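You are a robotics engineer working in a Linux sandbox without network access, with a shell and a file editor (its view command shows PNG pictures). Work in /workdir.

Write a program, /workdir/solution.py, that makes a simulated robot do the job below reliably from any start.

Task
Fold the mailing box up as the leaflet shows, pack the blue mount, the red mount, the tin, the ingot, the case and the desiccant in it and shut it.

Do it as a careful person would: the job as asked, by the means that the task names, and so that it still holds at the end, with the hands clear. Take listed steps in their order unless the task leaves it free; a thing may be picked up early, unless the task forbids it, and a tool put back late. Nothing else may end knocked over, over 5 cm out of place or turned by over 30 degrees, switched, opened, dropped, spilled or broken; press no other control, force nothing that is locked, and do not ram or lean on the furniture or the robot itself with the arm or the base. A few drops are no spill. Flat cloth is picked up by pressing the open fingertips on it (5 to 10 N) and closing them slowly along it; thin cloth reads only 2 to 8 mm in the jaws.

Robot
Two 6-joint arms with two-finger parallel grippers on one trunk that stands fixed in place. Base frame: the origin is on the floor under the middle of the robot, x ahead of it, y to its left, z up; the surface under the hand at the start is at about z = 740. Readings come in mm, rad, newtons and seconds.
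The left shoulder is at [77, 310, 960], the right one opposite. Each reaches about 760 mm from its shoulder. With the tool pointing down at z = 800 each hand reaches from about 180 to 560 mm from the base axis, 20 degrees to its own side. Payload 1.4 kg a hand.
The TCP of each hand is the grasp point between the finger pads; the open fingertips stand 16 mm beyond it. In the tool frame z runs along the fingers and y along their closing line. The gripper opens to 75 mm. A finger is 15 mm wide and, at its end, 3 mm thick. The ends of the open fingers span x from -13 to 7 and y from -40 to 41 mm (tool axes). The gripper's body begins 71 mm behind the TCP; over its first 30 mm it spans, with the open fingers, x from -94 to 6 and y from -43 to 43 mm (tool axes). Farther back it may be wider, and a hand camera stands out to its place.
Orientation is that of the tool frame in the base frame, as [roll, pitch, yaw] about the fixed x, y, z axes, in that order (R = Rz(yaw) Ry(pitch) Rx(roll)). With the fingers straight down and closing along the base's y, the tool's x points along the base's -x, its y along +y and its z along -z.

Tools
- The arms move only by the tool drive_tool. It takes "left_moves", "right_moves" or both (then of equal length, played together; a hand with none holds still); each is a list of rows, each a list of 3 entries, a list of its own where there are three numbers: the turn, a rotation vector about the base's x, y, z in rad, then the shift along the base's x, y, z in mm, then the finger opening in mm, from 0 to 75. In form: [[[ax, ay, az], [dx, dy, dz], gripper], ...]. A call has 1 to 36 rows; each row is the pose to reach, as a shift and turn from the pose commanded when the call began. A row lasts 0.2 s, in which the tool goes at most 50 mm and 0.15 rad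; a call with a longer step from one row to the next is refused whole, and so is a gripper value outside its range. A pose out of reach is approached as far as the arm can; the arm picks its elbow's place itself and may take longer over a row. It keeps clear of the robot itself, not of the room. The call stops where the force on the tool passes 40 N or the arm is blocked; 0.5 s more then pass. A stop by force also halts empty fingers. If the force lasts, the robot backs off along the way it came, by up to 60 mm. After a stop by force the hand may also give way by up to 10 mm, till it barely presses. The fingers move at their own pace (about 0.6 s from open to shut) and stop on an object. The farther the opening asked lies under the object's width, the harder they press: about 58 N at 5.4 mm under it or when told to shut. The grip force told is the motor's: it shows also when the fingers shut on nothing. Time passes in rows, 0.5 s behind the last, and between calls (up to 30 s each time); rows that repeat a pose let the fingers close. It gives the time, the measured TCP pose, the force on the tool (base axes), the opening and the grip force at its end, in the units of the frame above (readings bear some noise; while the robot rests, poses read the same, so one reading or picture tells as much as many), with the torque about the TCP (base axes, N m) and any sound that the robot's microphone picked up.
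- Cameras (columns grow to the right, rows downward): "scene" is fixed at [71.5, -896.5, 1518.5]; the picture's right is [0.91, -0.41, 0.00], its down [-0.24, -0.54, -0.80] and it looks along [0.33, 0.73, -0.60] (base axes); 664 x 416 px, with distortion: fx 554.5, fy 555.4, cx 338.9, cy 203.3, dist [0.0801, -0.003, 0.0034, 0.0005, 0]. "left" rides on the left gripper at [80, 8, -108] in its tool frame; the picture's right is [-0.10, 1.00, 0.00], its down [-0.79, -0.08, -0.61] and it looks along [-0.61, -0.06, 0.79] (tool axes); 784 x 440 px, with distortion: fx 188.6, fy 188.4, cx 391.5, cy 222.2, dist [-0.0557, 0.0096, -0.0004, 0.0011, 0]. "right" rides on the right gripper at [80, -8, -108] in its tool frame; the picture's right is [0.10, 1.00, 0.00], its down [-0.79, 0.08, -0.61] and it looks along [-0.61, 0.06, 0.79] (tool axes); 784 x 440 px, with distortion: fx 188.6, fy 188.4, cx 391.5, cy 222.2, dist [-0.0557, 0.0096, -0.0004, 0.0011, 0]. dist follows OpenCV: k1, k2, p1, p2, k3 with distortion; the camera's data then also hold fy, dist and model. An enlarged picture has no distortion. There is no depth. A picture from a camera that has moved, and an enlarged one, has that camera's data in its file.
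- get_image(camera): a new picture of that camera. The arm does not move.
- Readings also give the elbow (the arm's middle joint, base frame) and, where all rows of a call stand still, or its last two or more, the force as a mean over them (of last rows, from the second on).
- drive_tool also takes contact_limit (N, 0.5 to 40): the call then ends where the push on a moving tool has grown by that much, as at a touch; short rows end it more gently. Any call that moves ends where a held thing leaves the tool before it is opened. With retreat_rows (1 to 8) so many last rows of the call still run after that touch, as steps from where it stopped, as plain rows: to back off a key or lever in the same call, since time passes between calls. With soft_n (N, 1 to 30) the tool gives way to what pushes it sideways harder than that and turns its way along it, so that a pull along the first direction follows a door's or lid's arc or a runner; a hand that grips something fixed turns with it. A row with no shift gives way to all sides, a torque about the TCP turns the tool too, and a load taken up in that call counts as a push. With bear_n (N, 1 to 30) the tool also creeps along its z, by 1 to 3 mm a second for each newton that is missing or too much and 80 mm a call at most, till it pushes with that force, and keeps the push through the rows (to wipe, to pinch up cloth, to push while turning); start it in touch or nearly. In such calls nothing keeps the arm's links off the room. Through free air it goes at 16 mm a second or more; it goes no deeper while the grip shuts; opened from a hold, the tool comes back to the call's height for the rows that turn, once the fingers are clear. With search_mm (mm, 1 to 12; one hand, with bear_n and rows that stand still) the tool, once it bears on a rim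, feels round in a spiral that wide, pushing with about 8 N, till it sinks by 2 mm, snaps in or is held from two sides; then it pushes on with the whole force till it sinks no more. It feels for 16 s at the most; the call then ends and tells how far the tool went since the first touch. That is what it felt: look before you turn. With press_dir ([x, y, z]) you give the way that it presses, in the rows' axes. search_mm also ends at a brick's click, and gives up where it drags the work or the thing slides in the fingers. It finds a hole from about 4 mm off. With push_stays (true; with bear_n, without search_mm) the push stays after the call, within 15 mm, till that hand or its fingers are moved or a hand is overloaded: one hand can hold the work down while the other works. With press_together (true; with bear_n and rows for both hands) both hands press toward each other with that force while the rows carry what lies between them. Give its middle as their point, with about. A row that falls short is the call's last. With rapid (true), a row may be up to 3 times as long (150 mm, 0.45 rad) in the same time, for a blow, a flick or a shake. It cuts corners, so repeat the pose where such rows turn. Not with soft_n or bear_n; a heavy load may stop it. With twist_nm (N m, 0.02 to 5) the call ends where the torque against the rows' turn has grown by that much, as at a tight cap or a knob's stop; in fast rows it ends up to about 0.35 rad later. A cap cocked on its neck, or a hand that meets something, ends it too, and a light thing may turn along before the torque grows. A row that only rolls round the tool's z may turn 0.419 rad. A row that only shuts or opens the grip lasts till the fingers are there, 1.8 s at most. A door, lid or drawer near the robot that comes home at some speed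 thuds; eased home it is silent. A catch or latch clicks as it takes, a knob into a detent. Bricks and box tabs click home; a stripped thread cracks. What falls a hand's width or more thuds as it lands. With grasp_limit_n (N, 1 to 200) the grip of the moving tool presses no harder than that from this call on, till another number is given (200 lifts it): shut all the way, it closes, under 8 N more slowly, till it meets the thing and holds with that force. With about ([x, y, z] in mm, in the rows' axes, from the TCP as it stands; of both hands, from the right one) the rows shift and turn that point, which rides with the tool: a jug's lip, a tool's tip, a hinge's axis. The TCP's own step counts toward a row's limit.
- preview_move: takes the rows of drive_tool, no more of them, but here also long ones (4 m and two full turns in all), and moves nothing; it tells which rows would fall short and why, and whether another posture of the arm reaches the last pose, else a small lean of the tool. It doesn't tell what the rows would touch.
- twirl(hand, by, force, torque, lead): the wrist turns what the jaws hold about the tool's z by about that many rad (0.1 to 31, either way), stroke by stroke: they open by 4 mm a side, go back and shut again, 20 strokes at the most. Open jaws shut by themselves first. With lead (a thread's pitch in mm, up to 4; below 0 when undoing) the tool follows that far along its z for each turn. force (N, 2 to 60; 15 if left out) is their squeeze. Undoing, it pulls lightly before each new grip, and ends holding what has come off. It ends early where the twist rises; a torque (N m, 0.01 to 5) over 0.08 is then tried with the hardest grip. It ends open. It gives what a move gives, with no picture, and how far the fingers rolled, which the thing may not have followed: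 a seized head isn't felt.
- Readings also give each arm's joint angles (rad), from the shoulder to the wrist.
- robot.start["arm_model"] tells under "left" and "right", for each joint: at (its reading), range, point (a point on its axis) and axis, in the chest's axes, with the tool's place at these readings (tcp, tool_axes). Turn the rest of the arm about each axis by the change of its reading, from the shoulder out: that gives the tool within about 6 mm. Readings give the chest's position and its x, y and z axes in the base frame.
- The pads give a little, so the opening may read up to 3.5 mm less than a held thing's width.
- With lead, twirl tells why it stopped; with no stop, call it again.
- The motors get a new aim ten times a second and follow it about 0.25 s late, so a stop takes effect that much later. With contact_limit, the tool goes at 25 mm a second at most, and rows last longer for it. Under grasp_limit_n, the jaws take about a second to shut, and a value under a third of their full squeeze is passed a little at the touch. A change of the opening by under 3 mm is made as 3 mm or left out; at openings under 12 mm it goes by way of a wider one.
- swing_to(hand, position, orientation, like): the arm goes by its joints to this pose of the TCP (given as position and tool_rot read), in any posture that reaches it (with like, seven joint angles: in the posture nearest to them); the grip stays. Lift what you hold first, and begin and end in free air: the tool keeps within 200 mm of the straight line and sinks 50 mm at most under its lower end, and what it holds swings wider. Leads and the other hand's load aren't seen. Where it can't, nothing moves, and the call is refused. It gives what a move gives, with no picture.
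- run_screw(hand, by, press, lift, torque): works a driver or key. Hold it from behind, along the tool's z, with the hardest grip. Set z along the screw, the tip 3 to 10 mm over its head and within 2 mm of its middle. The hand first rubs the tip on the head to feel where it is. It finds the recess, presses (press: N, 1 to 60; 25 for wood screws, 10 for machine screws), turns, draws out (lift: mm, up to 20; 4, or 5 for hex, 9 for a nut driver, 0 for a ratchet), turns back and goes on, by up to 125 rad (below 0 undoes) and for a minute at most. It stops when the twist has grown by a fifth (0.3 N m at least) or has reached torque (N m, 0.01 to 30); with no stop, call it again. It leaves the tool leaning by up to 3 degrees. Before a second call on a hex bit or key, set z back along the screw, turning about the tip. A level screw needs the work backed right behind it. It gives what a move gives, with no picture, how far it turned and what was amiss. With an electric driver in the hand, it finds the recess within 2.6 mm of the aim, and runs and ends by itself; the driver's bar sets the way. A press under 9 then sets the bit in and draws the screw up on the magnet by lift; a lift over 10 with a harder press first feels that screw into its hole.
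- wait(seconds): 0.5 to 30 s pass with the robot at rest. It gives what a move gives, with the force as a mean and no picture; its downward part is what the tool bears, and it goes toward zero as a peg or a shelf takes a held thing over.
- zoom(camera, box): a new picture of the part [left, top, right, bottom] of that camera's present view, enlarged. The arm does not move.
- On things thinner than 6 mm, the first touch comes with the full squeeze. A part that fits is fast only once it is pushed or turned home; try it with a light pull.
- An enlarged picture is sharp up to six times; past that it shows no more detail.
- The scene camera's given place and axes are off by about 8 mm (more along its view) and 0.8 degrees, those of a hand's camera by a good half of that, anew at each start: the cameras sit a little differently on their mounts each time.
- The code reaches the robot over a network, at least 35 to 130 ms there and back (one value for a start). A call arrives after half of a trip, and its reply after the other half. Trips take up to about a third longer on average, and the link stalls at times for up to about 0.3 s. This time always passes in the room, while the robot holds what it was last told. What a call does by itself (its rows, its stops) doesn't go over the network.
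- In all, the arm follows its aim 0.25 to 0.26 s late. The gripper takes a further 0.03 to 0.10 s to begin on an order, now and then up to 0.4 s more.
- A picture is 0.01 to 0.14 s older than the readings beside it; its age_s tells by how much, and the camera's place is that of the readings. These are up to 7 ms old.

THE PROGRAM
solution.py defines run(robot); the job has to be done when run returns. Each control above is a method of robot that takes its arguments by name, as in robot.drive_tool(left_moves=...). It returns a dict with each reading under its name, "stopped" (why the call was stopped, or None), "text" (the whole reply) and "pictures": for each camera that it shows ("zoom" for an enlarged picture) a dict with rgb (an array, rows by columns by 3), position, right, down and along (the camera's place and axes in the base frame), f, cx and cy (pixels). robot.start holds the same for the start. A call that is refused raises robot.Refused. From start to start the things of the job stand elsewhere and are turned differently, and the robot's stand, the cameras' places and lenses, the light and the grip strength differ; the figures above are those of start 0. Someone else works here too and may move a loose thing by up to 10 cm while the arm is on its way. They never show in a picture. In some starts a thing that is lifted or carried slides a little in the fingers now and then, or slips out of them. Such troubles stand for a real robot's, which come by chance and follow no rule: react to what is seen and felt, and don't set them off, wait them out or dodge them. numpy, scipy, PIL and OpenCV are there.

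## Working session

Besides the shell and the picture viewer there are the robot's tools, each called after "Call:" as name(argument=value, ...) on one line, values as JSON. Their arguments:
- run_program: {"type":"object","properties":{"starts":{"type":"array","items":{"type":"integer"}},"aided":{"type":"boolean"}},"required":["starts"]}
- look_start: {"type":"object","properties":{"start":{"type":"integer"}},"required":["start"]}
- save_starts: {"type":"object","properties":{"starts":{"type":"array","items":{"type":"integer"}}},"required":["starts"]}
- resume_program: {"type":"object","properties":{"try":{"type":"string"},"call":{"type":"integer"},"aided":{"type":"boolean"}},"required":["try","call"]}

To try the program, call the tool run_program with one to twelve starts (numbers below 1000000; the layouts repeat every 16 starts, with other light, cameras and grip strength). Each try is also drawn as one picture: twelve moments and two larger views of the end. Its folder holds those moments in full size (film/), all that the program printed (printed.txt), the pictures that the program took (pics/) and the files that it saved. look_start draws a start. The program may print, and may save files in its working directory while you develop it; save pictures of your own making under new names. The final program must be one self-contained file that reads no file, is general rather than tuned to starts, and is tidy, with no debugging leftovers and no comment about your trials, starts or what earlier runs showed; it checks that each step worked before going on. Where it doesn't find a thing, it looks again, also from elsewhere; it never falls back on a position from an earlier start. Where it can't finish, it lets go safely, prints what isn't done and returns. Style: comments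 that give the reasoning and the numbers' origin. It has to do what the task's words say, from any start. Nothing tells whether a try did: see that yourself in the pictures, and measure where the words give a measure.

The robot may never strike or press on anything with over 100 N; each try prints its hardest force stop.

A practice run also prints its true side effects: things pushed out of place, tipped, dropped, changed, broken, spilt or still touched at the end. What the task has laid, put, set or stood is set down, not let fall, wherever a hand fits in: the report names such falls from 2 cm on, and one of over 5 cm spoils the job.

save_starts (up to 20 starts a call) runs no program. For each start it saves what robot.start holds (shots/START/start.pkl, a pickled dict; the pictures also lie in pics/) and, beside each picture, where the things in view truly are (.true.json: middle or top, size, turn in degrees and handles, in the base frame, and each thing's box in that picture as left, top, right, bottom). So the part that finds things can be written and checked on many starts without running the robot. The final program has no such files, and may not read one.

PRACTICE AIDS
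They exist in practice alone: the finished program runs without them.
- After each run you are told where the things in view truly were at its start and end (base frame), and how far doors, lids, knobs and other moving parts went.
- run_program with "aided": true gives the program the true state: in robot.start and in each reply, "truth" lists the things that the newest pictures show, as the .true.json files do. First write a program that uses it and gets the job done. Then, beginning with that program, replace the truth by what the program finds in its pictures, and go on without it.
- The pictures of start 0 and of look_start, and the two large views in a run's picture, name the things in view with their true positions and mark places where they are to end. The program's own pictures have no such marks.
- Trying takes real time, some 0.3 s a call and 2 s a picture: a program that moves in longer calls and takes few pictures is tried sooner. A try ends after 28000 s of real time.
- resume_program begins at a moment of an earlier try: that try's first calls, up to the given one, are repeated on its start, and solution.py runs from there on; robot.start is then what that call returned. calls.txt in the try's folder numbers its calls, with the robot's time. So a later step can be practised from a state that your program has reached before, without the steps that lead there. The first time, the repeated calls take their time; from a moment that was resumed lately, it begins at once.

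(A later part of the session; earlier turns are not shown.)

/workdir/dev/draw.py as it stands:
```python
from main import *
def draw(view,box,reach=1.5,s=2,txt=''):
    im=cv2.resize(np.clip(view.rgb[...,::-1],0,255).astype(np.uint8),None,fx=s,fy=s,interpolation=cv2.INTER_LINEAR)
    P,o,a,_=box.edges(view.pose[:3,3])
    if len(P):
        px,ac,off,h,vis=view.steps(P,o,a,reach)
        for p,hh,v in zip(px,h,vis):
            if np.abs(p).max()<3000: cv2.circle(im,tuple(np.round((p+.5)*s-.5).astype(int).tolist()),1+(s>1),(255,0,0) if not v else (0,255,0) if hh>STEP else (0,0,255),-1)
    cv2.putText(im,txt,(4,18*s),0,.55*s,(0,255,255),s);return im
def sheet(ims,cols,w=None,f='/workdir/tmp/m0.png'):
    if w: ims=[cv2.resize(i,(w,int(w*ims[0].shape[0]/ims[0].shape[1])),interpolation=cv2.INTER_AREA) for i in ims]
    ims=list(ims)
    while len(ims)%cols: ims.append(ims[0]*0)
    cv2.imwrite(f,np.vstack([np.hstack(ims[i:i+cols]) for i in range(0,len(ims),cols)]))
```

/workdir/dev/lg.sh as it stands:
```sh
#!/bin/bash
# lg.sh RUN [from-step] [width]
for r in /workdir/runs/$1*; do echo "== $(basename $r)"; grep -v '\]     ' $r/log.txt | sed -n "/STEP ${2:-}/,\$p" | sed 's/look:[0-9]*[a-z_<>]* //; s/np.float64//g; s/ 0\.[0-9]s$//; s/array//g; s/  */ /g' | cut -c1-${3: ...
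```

```bash
cd /workdir && bash dev/lg.sh 090_start121 pack 230; cat dev/mv.sh
```

```text
== 090_start121
[581 1061s] STEP pack cpu 39
[595 1080s] LOOK True [404.1 43.9 1.1] moved [ 1.1 -1.1 1.1] err [15.1 -0.1 1.1] ev [282.7 297. ] {'near back ear': (76, 85.9)}
[602 1092s] LOOK True [406.6 47.1 0.9] moved [ 2.5 3.1 -0.1] err [17.6 3.1 0.9] ev [317.3 374. ] {'flap': (120, 53.1), 'near back ear': (76, 85.9)}
[607 1109s] SPY True [('blue', ([15., 5.]))]
[617 1124s] TRANSFER blue mount True [ 337. -132. 740.]
[623 1136s] SPY True [('blue', ([14., 6.]))]
[634 1153s] TRANSFER blue mount True [457.8 91.9 743. ]
[641 1160s] LOOK True [404.7 48.9 0.9] moved [-1.8 1.8 0. ] err [15.7 4.9 0.9] ev [271.9 312. ] {'flap': (120, 53.1), 'near back ear': (77, 85.9)}
[641 1160s] PLACED blue mount [53.8 41.2 3. ] 0.8513926135169135 13.7622420724257
[646 1168s] SPY True [('red ', ([18., 4.]))]
[651 1177s] RAISE a pose is out of the right arm's reach transfer:1207 g:58 pack_item:1731 pack:1747
[653 1179s] TRANSFER red mount False [ 298. -229. 740.]
[672 1202s] SURVEY ('blue', ([13.8, 5.9])) ('red ', ([15., 5.])) ('tin', ([20., 8.])) ('ingo', ([17., 5.]), 1) ('case', ([19., 7.]), -2) ('desi', ([18., 7.]))
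[677 1212s] SPY True [('red ', ([15., 8.]))]
[682 1221s] RAISE a pose is out of the right arm's reach transfer:1207 g:58 pack_item:1731 pack:1747
[684 1223s] TRANSFER red mount False [410. -89. 740.]
[703 1246s] SURVEY ('blue', ([13.8, 5.9])) ('red ', ([16., 7.])) ('tin', ([20., 8.])) ('ingo', ([17., 5.]), 1) ('case', ([18., 7.]), -2) ('desi', ([18., 7.]))
[708 1257s] SPY True [('red ', ([17., 8.]))]
[713 1266s] RAISE a pose is out of the right arm's reach transfer:1207 g:58 pack_item:1731 pack:1747
[715 1268s] TRANSFER red mount False [413. -87. 740.]
[734 1291s] SURVEY ('blue', ([13.8, 5.9])) ('red ', ([17., 6.])) ('tin', ([20., 8.])) ('ingo', ([17., 5.]), 1) ('case', ([18., 7.]), -2) ('desi', ([18., 7.]))
[739 1301s] SPY True [('red ', ([17., 8.]))]
[744 1310s] RAISE a pose is out of the right arm's reach transfer:1207 g:58 pack_item:1731 pack:1747
[746 1312s] TRANSFER red mount False [406. -90. 740.]
[765 1335s] SURVEY ('blue', ([13.8, 5.9])) ('red ', ([15., 7.])) ('tin', ([20., 8.])) ('ingo', ([16., 5.]), 1) ('case', ([18., 7.]), -2) ('desi', ([17., 7.]))
[770 1345s] SPY True [('red ', ([16., 7.]))]
[775 1354s] RAISE a pose is out of the right arm's reach transfer:1207 g:58 pack_item:1731 pack:1747
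[777 1356s] TRANSFER red mount False [409. -90. 740.]
[796 1379s] SURVEY ('blue', ([13.8, 5.9])) ('red ', ([16., 6.])) ('tin', ([20., 8.])) ('ingo', ([17., 5.]), 1) ('case', ([19., 7.]), -2) ('desi', ([18., 7.]))
[801 1389s] SPY True [('red ', ([17., 8.]))]
[806 1398s] RAISE a pose is out of the right arm's reach transfer:1207 g:58 pack_item:1731 pack:1747
[808 1400s] TRANSFER red mount False [406. -91. 740.]
[827 1423s] SURVEY ('blue', ([13.8, 5.9])) ('red ', ([16., 6.])) ('tin', ([20., 8.])) ('ingo', ([17., 5.]), 1) ('case', ([18., 7.]), -2) ('desi', ([18., 7.]))
[832 1433s] SPY True [('red ', ([17., 8.]))]
[837 1442s] RAISE a pose is out of the right arm's reach transfer:1207 g:58 pack_item:1731 pack:1747
[839 1444s] TRANSFER red mount False [409. -88. 740.]
[858 1467s] SURVEY ('blue', ([13.8, 5.9])) ('red ', ([15., 5.])) ('tin', ([19., 8.])) ('ingo', ([17., 5.]), 1) ('case', ([18., 7.]), -2) ('desi', ([18., 7.]))
[863 1477s] SPY True [('red ', ([17., 8.]))]
[866 1483s] RAISE the red mount is not in the fingers g:58 pack_item:1731 pack:1747 do:1854
[868 1486s] TRANSFER red mount False [413. -88. 740.]
[887 1509s] SURVEY ('blue', ([13.8, 5.9])) ('red ', ([15., 6.])) ('tin', ([20., 8.])) ('ingo', ([16., 5.]), 1) ('case', ([18., 7.]), -2) ('desi', ([17., 7.]))
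[887 1509s] RAISE the red mount is not packed pack:1747 do:1854 run:92 run:5
[887 1509s] LETGO
[894 1516s] LOOK True [404.3 48.2 1. ] moved [-0.5 -0.7 0. ] err [15.3 4.2 1. ] ev [258.7 304. ] {'flap': (120, 53.1), 'near back ear': (77, 85.9)}
[899 1524s] SPY True [('red ', ([17., 7.]))]
[904 1533s] RAISE a pose is out of the right arm's reach transfer:1207 g:58 pack_item:1731 pack:1747
[906 1536s] TRANSFER red mount False [497. -87. 740.]
[925 1559s] SURVEY ('blue', ([13.8, 5.9])) ('red ', ([16., 4.])) ('tin', ([20., 8.])) ('ingo', ([17., 5.]), 1) ('case', ([19., 7.]), -2) ('desi', ([18., 7.]))
[930 1567s] SPY True [('red ', ([17., 5.]))]
[935 1575s] RAISE a pose is out of the right arm's reach transfer:1207 g:58 pack_item:1731 pack:1747
[937 1577s] TRANSFER red mount False [ 382. -103. 740.]
[956 1600s] SURVEY ('blue', ([13.8, 5.9])) ('red ', ([16., 4.])) ('tin', ([20., 7.])) ('ingo', ([16., 5.]), 1) ('case', ([18., 7.]), -2) ('desi', ([18., 7.]))
[961 1610s] SPY True [('red ', ([16., 7.]))]
[966 1619s] RAISE a pose is out of the right arm's reach transfer:1207 g:58 pack_item:1731 pack:1747
[968 1621s] TRANSFER red mount False [405. -90. 740.]
[987 1644s] SURVEY ('blue', ([13.8, 5.9])) ('red ', ([16., 5.])) ('tin', ([20., 8.])) ('ingo', ([17., 6.]), 1) ('case', ([18., 7.]), -2) ('desi', ([18., 7.]))
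[992 1650s] SPY True [('red ', ([18., 5.]))]
[997 1660s] RAISE a pose is out of the right arm's reach transfer:1207 g:58 pack_item:1731 pack:1747
[999 1662s] TRANSFER red mount False [407. -94. 740.]
[1018 1685s] SURVEY ('blue', ([13.8, 5.9])) ('red ', ([16., 6.])) ('tin', ([20., 8.])) ('ingo', ([16., 6.]), 1) ('case', ([18., 7.]), -2) ('desi', ([17., 7.]))
[1023 1695s] SPY True [('red ', ([16., 6.]))]
[1028 1703s] RAISE a pose is out of the right arm's reach transfer:1207 g:58 pack_item:1731 pack:1747
[1030 1705s] TRANSFER red mount False [402. -90. 740.]
[1049 1729s] SURVEY ('blue', ([13.8, 5.9])) ('red ', ([16., 6.])) ('tin', ([20., 8.])) ('ingo', ([16., 6.]), 1) ('case', ([19., 7.]), -2) ('desi', ([18., 7.]))
[1054 1740s] SPY True [('red ', ([15., 6.]))]
[1059 1750s] RAISE a pose is out of the right arm's reach transfer:1207 g:58 pack_item:1731 pack:1747
[1061 1752s] TRANSFER red mount False [414. -77. 740.]
[1080 1775s] SURVEY ('blue', ([13.8, 5.9])) ('red ', ([16., 6.])) ('tin', ([20., 8.])) ('ingo', ([17., 5.]), 1) ('case', ([19., 7.]), -2) ('desi', ([18., 7.]))
[1085 1785s] SPY True [('red ', ([16., 9.]))]
[1090 1794s] RAISE a pose is out of the right arm's reach transfer:1207 g:58 pack_item:1731 pack:1747
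[1092 1796s] TRANSFER red mount False [407. -88. 740.]
[1111 1819s] SURVEY ('blue', ([13.8, 5.9])) ('red ', ([16., 5.])) ('tin', ([20., 8.])) ('ingo', ([17., 7.]), 1) ('case', ([18., 7.]), -2) ('desi', ([18., 7.]))
[1116 1829s] SPY True [('red ', ([15., 9.]))]
[1121 1838s] RAISE a pose is out of the right arm's reach transfer:1207 g:58 pack_item:1731 pack:1747
[1123 1840s] TRANSFER red mount False [407. -88. 740.]
[1142 1863s] SURVEY ('blue', ([13.8, 5.9])) ('red ', ([15., 6.])) ('tin', ([20., 8.])) ('ingo', ([17., 5.]), 1) ('case', ([18., 7.]), -2) ('desi', ([17., 7.]))
[1142 1863s] RAISE the red mount is not packed pack:1747 do:1857 run:92 run:5
[1142 1863s] FAILED Failed('the red mount is not packed') run:92 do:1857 pack:1747 pack_item:1739
#!/bin/bash
awk -v a=$2 -v b=$3 '{n=substr($1,2)+0} n>=a&&n<=b' /workdir/runs/$1/log.txt | grep '\]     ' | sed 's/  */ /g; s/<stand_up//; s/<act//; s/stops so far.*//' | cut -c1-${4:-150}
```

```bash
cd /workdir && echo 113; bash dev/mv.sh 090_start113 700 716 220; echo 114;  bash dev/mv.sh 090_start114 146 158 220; echo 117; bash dev/mv.sh 090_start117 160 212 200; echo 118;  bash dev/mv.sh 090_start118 531 534 220
```

```text
113
[700 1220s] spy:1167<transfer r tip [ 75.2 -241.3 143.4] lag [-1. 1.8 -3.6] o 75.0 F [8.9, 3.3, 1.5] m 19 
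[701 1222s] spy:1167<transfer r tip [ 76.8 -241.6 81.5] lag [0.6 1.5 2.5] o 75.0 F [0.9, 0.2, 4.1] m 32 
[704 1224s] transfer:1195<pack_item r tip [ 487.4 -218. 780.3] lag [-0.5 3. 1.3] o 48.0 F [1.5, 1.5, 2.3] m 41 
[705 1225s] transfer:1196<pack_item r tip [ 488.7 -218.7 746.9] lag [0.8 2.3 2.9] o 48.0 F [-3.7, -0.7, 1.3] m 46 
[706 1227s] transfer:1197<pack_item r tip [ 487.8 -219.6 744.4] lag [-0.2 1.4 0.4] o 26.2 F [0.3, 0.4, -0.1] m 46 
[707 1228s] transfer:1203<pack_item r tip [ 483.7 -221.2 769.7] lag [-4.3 -0.2 -8.3] o 26.2 F [6.8, 2.9, -4.5] m 41 
[708 1230s] transfer:1206<pack_item r tip [456.8 -97. 778.3] lag [-2. -2. -2.7] o 26.2 F [-0.4, -0.8, -1.1] m 37 
[709 1232s] transfer:1207<pack_item r tip [460. 20.4 800.3] lag [ 1.9 1.2 -5.5] o 26.2 F [-7.2, -9.1, -0.7] m 9 
[710 1233s] transfer:1210<pack_item r tip [454.8 14.8 762.1] lag [ -3.9 -4.9 -10.9] o 26.2 F [-8.2, -8.6, -1.0] m 13 
[711 1234s] transfer:1211<pack_item r tip [451.9 11.1 744.4] lag [ -6.9 -8.6 -26.6] o 26.2 F [-6.5, -4.6, 14.1] m 12 
[712 1235s] transfer:1217<pack_item r tip [450.4 10.9 741.6] lag [ -8.3 -8.8 -29.4] o 38.9 F [7.0, 9.3, -1.8] m 12 stopped in row 1 (right hand): the force on the tool passed its limit at 40 N (the readings are from afte
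[713 1235s] film {'fw': 89.5, 'wt': 80.8, 'iw': 98.2, 'ns': 89.6, 'nfe': 89.6, 'fs': 88.8, 'ffe': 89.6, 'fbe': 83.8} [404.0, 49.0, 741.0] 1.0
[714 1236s] let_go:880<do r tip [447. 8.6 742.1] lag [-3.5 -2.4 0.5] o 47.9 F [8.0, 10.3, -0.7] m 12 
[715 1237s] let_go:881<do r tip [451.5 13.6 748.3] lag [1.1 2.7 6.7] o 64.0 F [-7.7, -8.4, 1.3] m 12 
[716 1239s] let_go:882<do r tip [451.4 16. 742. ] lag [ -3. -1.6 -49.4] o 64.0 F [-11.2, -11.0, 1.1] m 11 stopped in row 4 (right hand): the force on the tool passed its limit at 40 N (the readings are from after the sto
114
[146 209s] transfer:1188<clear_way r tip [ 218. -302.7 82.8] lag [ 0.4 -0. -2.2] o 74.7 F [-0.8, -0.5, -0.7] m 25 
[147 212s] spy:1167<transfer r tip [ 209. -132.2 78.1] lag [ 1.9 -0.9 -0.9] o 74.7 F [-13.7, -6.4, -0.9] m 10 
[150 214s] transfer:1195<clear_way r tip [527.6 -48.5 771.3] lag [-2.1 -4.1 -7. ] o 57.8 F [7.1, 3.4, -1.3] m 12 
[151 216s] transfer:1196<clear_way r tip [538. -40.6 756.9] lag [ 4.1 1.9 12.9] o 57.8 F [-5.5, -3.0, 1.9] m 15 
[152 218s] transfer:1197<clear_way r tip [523.7 -49.1 734.8] lag [-10.3 -6.7 -9.2] o 21.4 F [9.8, 4.7, 0.8] m 14 stopped in row 2 (right hand): the force on the tool passed its limit at 40 N (the readings are from after 
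[153 218s] transfer:1217<clear_way r tip [524.5 -48.7 740.8] lag [0.8 0.4 6.1] o 58.3 F [-20.3, -9.1, 1.0] m 14 
[154 220s] transfer:1218<clear_way r tip [516.1 -52.3 739.3] lag [-19. -8.1 -60.7] o 58.3 F [9.6, 5.2, -2.2] m 12 stopped in row 3 (right hand): the force on the tool passed its limit at 40 N (the readings are from after
[155 220s] film {} [363.0, 121.0, 741.0] -15.0
[156 221s] let_go:880<do r tip [516.6 -52.3 741.6] lag [0.5 0. 2.2] o 58.3 F [-10.8, -3.9, 0.8] m 13 
[157 222s] let_go:881<do r tip [521.5 -50. 749.8] lag [ 5.4 2.3 10.4] o 74.4 F [-4.6, -1.6, 1.0] m 12 
[158 223s] let_go:882<do r tip [524.1 -49.1 749.1] lag [ 3.8 1.9 -45.1] o 74.4 F [10.9, 5.1, -1.6] m 14 stopped in row 4 (right hand): the force on the tool passed its limit at 40 N (the readings are from after the stop)
117
[161 259s] fork:1376 l tip [116.3 1.6 33.2] lag [1.4 1.6 2.1] o 74.9 F [-14.5, 2.3, 0.8] m 17 
[162 260s] fork:1376 l tip [116.2 2.5 23.2] lag [1.3 2.5 2.6] o 74.9 F [-4.7, 1.2, 1.5] m 19 
[163 262s] fork:1378 l tip [113.4 1.4 6.8] lag [11.5 1.4 1.6] o 74.9 F [7.8, 0.8, 1.9] m 26 
[164 264s] fork:1381 l tip [110.8 0.5 1.2] lag [-2.3 -0.9 0.5] o 74.9 F [5.2, 1.7, 20.7] m 30 
[165 270s] fork:1383 l tip [113.9 0. 1.1] lag [ 0.9 -1.4 0.4] o 60.0 F [2.0, 1.1, 20.5] m 31 
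[166 272s] fork:1387 l tip [109. 1.2 12.4] lag [-1.9 -0.1 -1.9] o 56.6 F [3.8, 0.8, 18.5] m 54 
[168 278s] fork:1394 l tip [112.5 0.5 18. ] lag [ 3.6 -0.4 0.4] o 62.7 F [1.0, -0.5, 0.0] m 53 
[169 279s] fork:1395 l tip [107.4 1.8 64. ] lag [-3. 1. -4.4] o 74.9 F [-0.5, -0.7, -4.9] m 45 
[170 281s] look:915<repeat l tip [-66. 20.5 124.1] lag [ 4. 0.5 -0.9] o 74.9 F [4.1, -0.1, 0.5] m 33 
[173 284s] look:915<repeat l tip [124. 17.9 127.4] lag [-1. -2.1 2.4] o 74.9 F [9.5, -2.7, 1.2] m 36 
[176 287s] fork:1376 l tip [114.2 18.7 41.9] lag [0.8 0.7 0.3] o 74.9 F [-8.9, 2.0, 0.2] m 18 
[177 288s] fork:1376 l tip [115. 18.5 35.5] lag [1.6 0.5 3.5] o 74.9 F [1.3, 0.4, 1.2] m 19 
[178 290s] fork:1378 l tip [112.5 18.1 6.5] lag [12.1 0.1 1.3] o 74.9 F [11.1, 0.9, 1.6] m 28 
[179 293s] fork:1381 l tip [108.7 17.9 0.8] lag [-3.7 -0.2 -1.5] o 74.1 F [10.0, 2.0, 21.5] m 36 
[180 298s] fork:1383 l tip [105.3 18.5 0.6] lag [-7. 0.4 -1.7] o 66.5 F [3.1, 1.5, 21.4] m 36 
[181 300s] fork:1387 l tip [98.8 19.2 14.2] lag [-9.9 1.1 -3.9] o 58.9 F [3.4, 0.6, 20.9] m 52 
[183 306s] fork:1394 l tip [104.6 17.3 16.6] lag [ 4.4 0. -0.4] o 50.9 F [3.5, -0.4, -0.8] m 51 
[184 307s] fork:1395 l tip [100.1 15.8 65.7] lag [-1.8 -1.5 -2.4] o 74.9 F [-3.7, 1.6, -3.1] m 51 
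[185 309s] look:915<repeat l tip [-67.3 19.4 124.2] lag [ 2.7 -0.6 -0.8] o 74.9 F [-4.4, 2.5, -1.0] m 32 
[188 312s] look:915<repeat l tip [123.6 21.4 126.1] lag [-1.4 1.4 1.1] o 74.9 F [-9.4, 0.4, -0.7] m 36 
[191 315s] fork:1376 l tip [111.4 11.8 50. ] lag [0.2 1.8 1.7] o 74.9 F [4.0, 1.2, 0.2] m 20 
[192 316s] fork:1376 l tip [112.1 11.3 41.6] lag [1. 1.3 2.7] o 74.9 F [-1.7, 0.5, 1.0] m 21 
[193 318s] fork:1378 l tip [109.2 10.7 6.6] lag [11.1 0.7 1.4] o 74.9 F [11.8, -2.6, 1.2] m 30 
[194 321s] fork:1381 l tip [105. 10.1 0.3] lag [-4. -0.6 -2.1] o 74.5 F [11.6, 1.9, 21.0] m 39 
[195 326s] fork:1383 l tip [101.8 10.6 0.6] lag [-7.2 -0.2 -1.8] o 67.6 F [6.0, 1.8, 20.9] m 39 
[196 328s] fork:1387 l tip [95.2 10.7 14.5] lag [-10.1 -0. -3.8] o 56.6 F [1.4, 0.4, 16.1] m 53 
[198 334s] fork:1394 l tip [165.7 -7. 67.1] lag [ 62.1 -16.6 47.9] o 60.4 F [-1.7, -0.2, -2.7] m 49 
[199 335s] fork:1395 l tip [169.7 -11.2 117.7] lag [ 63.9 -20.8 48.4] o 74.9 F [7.9, -1.1, -3.1] m 50 
[200 337s] look:915<repeat l tip [ 9.3 2.7 175.1] lag [ 70.6 -15.1 50.1] o 74.9 F [7.7, -2.5, 0.6] m 35 
[203 340s] look:915<repeat l tip [189.6 2.5 177.8] lag [ 64.6 -17.5 52.8] o 74.9 F [-12.1, 1.2, -2.2] m 44 
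[206 343s] scoop:1411 l tip [185.9 4.1 106.7] lag [ 68.5 -15.9 52.3] o 58.1 F [-13.6, 2.1, -0.7] m 37 
[207 343s] scoop:1411 l tip [186.6 2.8 97.8] lag [ 69.3 -17.2 54.5] o 58.1 F [0.0, 0.4, 1.2] m 39 
[208 345s] scoop:1412 l tip [184. 3.7 51. ] lag [ 66.7 -16.3 48. ] o 58.1 F [0.2, 1.2, 2.0] m 46 
[209 347s] scoop:1417 l tip [172.1 4. 71.2] lag [ 67.6 -16. 48.2] o 0.0 F [3.4, -0.5, -1.2] m 45 
[210 347s] film {'fs': 28.9} [359.0, 235.0, 741.0] 14.0
[211 348s] look:915<repeat l tip [171.3 2.6 102.5] lag [ 66.8 -17.4 48.2] o 0.0 F [-9.9, 2.8, -1.7] m 39 
[212 350s] look:915<repeat l tip [ 14.7 -2.5 174.8] lag [ 70.5 -19. 49.8] o 0.0 F [7.6, -1.5, 2.3] m 35 
118
[532 927s] bend:1484 l tip [-141.8 286.3 137.7] lag [-0.2 -0.5 1.3] o 40.0 F [-0.3, -5.0, 1.4] m 12 
[533 928s] bend:1484 l tip [-141.6 286.6 105.1] lag [ 0.1 -0.2 8.3] o 40.0 F [-0.5, -2.1, 1.9] m 18 left hand out of reach, approached as far as the arm can: row 2 (row 2: the arm would meet the robot's body; short by 6.
[534 928s] film {'bw': 27.5, 'l': -1.8, 'ns': 90.9, 'nbe': 86.1, 'fbe': 84.5} [404.0, 74.0, 741.0] 1.0
```

```bash
cd /workdir && cat dev/off.py; cat tmp/w3.py; grep -h FIT runs/090*/log.txt | sed 's/  */ /g' | cut -c1-260; grep -h ROOM runs/090*/log.txt
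```

```text
import sys,glob,pickle,json
sys.path.insert(0,'/workdir/dev')
import main
from main import *
from draw import *
np.set_printoptions(precision=1,suppress=True,linewidth=200)
def ck(run,name): return pickle.load(open(sorted(glob.glob(f'/workdir/runs/{run}/ck_{name}*.pkl'))[-1],'rb'))
def pic(f):
    p=json.load(open(f[:-4]+'.json'));p['rgb']=cv2.imread(f)[...,::-1];return p
def view_of(arm,f):
    p=pic(f);M=camera_pose(p)@inv(arm.mount);e=arm.errors;arm.errors=0*e;q,m=arm.solve(M);arm.errors=e
    return View(p,arm.eye(q))
import sys;sys.path.insert(0,'/workdir/dev')
from off import *
job=ck('072_start7','pack')[0];arm=job.right
for B in ((403,45,0),(420,60,-6),(385,30,6),(440,45,0),(363,45,0)):
    B_=on_table(*B);o=[]
    for P in (shift(0,-25,150)@astride(-91.5,25,45,0),shift(0,-25,5)@astride(-91.5,25,45,0),astride(-91.5,25,45,0),astride(-130,55,45,0),astride(-125,110,42,0),astride(-82,101,42,0),astride(-60,80,30,56,-1),astride(-20,62,0,56),astride(-20,49,-12,56)):
        q,m=arm.solve(B_@P);o+=[(round(m),round(arm.margin(q)))]
    print(B,o)
[38 55s] FIT left [4.1 1.5 2.1 3.1 3.1 1.5 1.8 1.2 4.5 2.8 3.7 7.1] [ 0. -0.2 0.8 -1.7 -1.2 -2.2 0.1 -0. 0.5 1.1 0.1 -1.1 -0. -0. 0. -1. 0.5 0.1 -0.1 -3.5 1.7 0.7] [365.9 142.6 48.3]
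[72 102s] FIT right [3.7 2.6 3. 1.9 1.6 2.8 3.1 2.7 2.5 2.1 3.5] [-0.5 -0.2 -0.2 3.4 -0.8 0.3 0.1 0.1 0.5 0.7 0.1 -1. -0. 14.8 -0.9 -6.4 0.5 0.2 0. 1.5 -6.3 1.3] [365.9 142.6 48.3]
[38 54s] FIT left [4.4 2.2 1.1 2.5 2.3 1.2 2.3 2.4 3.2 2. 4.8 4.7] [-0. -0.6 0.1 -1.8 -2. -1.1 0. -0. 0.7 0.8 -0. -0.9 0. 0. 0. -4. -0.2 0.1 -0.3 -2.5 0.4 5. ] [371.8 115.2 -15.9]
[72 100s] FIT right [4.6 2.1 3.4 3.2 1.1 0.8 1.5 2.7 4. 1.1 1.7] [-0.6 0.7 -0.4 3. 0.2 -1.4 0. 0.1 0.5 0.8 -0.1 -1.2 -0. 16.2 3.4 -3.2 -0.1 0.3 0.3 1.7 -1.5 8.8] [371.8 115.2 -15.9]
[38 54s] FIT left [4.1 1.7 1.3 1.1 2.1 3.9 2.5 2.6 3.2] [ 0. -0.8 0.9 -0.5 -2.4 2.3 0. 0.1 0.5 0.9 0.2 -1. -0. 0. -0. -3.2 -0.3 -0. -0.1 0.5 6.2 -1.2] [417.9 174.3 -2.7]
[72 102s] FIT right [2.1 2.3 2.3 1.3 1.6 4.3 1.8 1.9 0.9] [-0.5 0.5 -0.1 2.2 0.1 -3.5 0. 0.1 0.5 0.8 -0. -1.4 -0. 1.4 -0.1 -2.7 0.3 -0.1 -0.1 -1.2 -0.4 12.2] [417.9 174.3 -2.7]
[38 56s] FIT left [5.3 2.2 1.9 3.5 3.2 2.7 3.3 2.9 3.7 2.1 1.6 4. ] [ 0. -0.6 0.7 -2.3 -0.8 3. 0. -0. 0.6 0.8 0.3 -1.1 -0. 0. 0. -2.8 -0.4 0.5 -0. 1.7 2.4 13.4] [390. 234.1 15.9]
[72 102s] FIT right [4. 2.5 2.5 1.4 1.7 1.5 2.6 1.9 3.8 1.4 1.3] [-0.3 0.8 0.3 -2. 0.6 0.8 0. 0.1 0.4 0.7 -0.1 -1.8 -0. -1.2 0.8 0.4 0.2 0.2 0.2 4.5 0.3 2.7] [390. 234.1 15.9]
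[38 56s] FIT left [5. 3.5 1.8 2.4 3.3 3.9 2.7 4.9 4.5 1.4 1.6 3.4] [-0. -0.3 -0.3 -0. -0.2 1.6 0. 0.1 0.5 0.6 -0.2 -0.5 0. -0. 0. -2.1 0.3 -0.1 -0.4 3.2 2.3 0.5] [340.1 239.4 -33.2]
[72 103s] FIT right [ 3.3 2. 35.7 2.4 1.3 1.7 1.6 1.8 2.3 2.7 1.1] [ -0.7 0.6 -0.6 -4.4 -2.3 5.2 0.1 0.1 0.4 0.7 -0.2 -1.2 -0. -20.2 -5.9 2. -0.1 -0.1 -0. -1. 4.6 -1. ] [340.1 239.4 -33.2]
[38 55s] FIT left [3.4 2.1 1.7 2.9 3. 1.6 4.3 3.1 5.7 2.7 2. 4.1] [-0. -0.7 0.4 4. 1.1 1.2 0. 0. 0.7 0.9 -0.1 -0.7 0. 0. -0. -7.2 -0.5 0.3 0.1 3.9 2.9 -1.8] [426.3 259.3 5.8]
[72 104s] FIT right [4. 2.4 1.4 2.4 1. 1.6 2.7 1.9 2.2 1.2 0.8] [ -0. 0.6 -0.6 -1.7 0.3 -0.8 0. 0.1 0.4 0.8 -0.1 -1.3 -0. -26.3 5.7 -0.4 -0. 0.1 0.4 1. -2.9 -2.6] [426.3 259.3 5.8]
[38 56s] FIT left [5.4 2.6 1.9 2.5 3.5 1.7 3.7 2.3 4.3 1.7 5.3] [ 0. -0.9 1.1 -3.3 1.6 0.7 0. -0. 0.5 0.9 0.1 -1. -0. -0. 0. -1.8 -0.3 0. -0.3 1.7 7.4 -8.2] [388. 109.5 7.8]
[72 104s] FIT right [5. 2.3 2.3 3.1 2.2 2. 3. 2.3 2.4 0.8 0.9] [ 1. -0.2 0.1 -1.1 1.1 -2.3 0.1 0. 0.4 0.7 -0.2 -1.1 0. 12.6 6.4 -1.9 -0.1 0.1 0.1 -0.4 -1.1 3.1] [388. 109.5 7.8]
[38 56s] FIT left [3.5 1.1 1.7 2.9 2.7 1.2 1.7 2.9 2.1 2.8 2. 1.5] [-0. -0. 0.3 0.1 1. -1. 0.1 -0. 0.7 0.7 -0.4 -1.3 0. 0. -0. -4.2 -0.3 -0.4 -0.5 5. -2.2 3.1] [494.7 235.3 -30.4]
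[72 102s] FIT right [1.4 2.2 1.2 1.2 1.8 1.4 0.8 1.5 1.7 0.8 2.1] [ 0.3 0.7 -0.5 -1.5 0.6 -2.4 0. 0. 0.4 0.6 -0.2 -1. 0. -5.1 5.3 0.9 -0.1 0.2 0. 0.5 4.8 0.3] [494.7 235.3 -30.4]
[72 102s] ROOM 148.0 571.0 -81.0 0
[72 100s] ROOM 202.0 673.0 -33.0 0
[72 102s] ROOM 241.0 682.0 -45.0 0
[72 102s] ROOM 202.0 616.0 96.0 0
[72 103s] ROOM 193.0 601.0 177.0 0
[72 104s] ROOM 226.0 616.0 15.0 0
[72 104s] ROOM 157.0 628.0 -201.0 0
[72 102s] ROOM 292.0 763.0 -213.0 0
```

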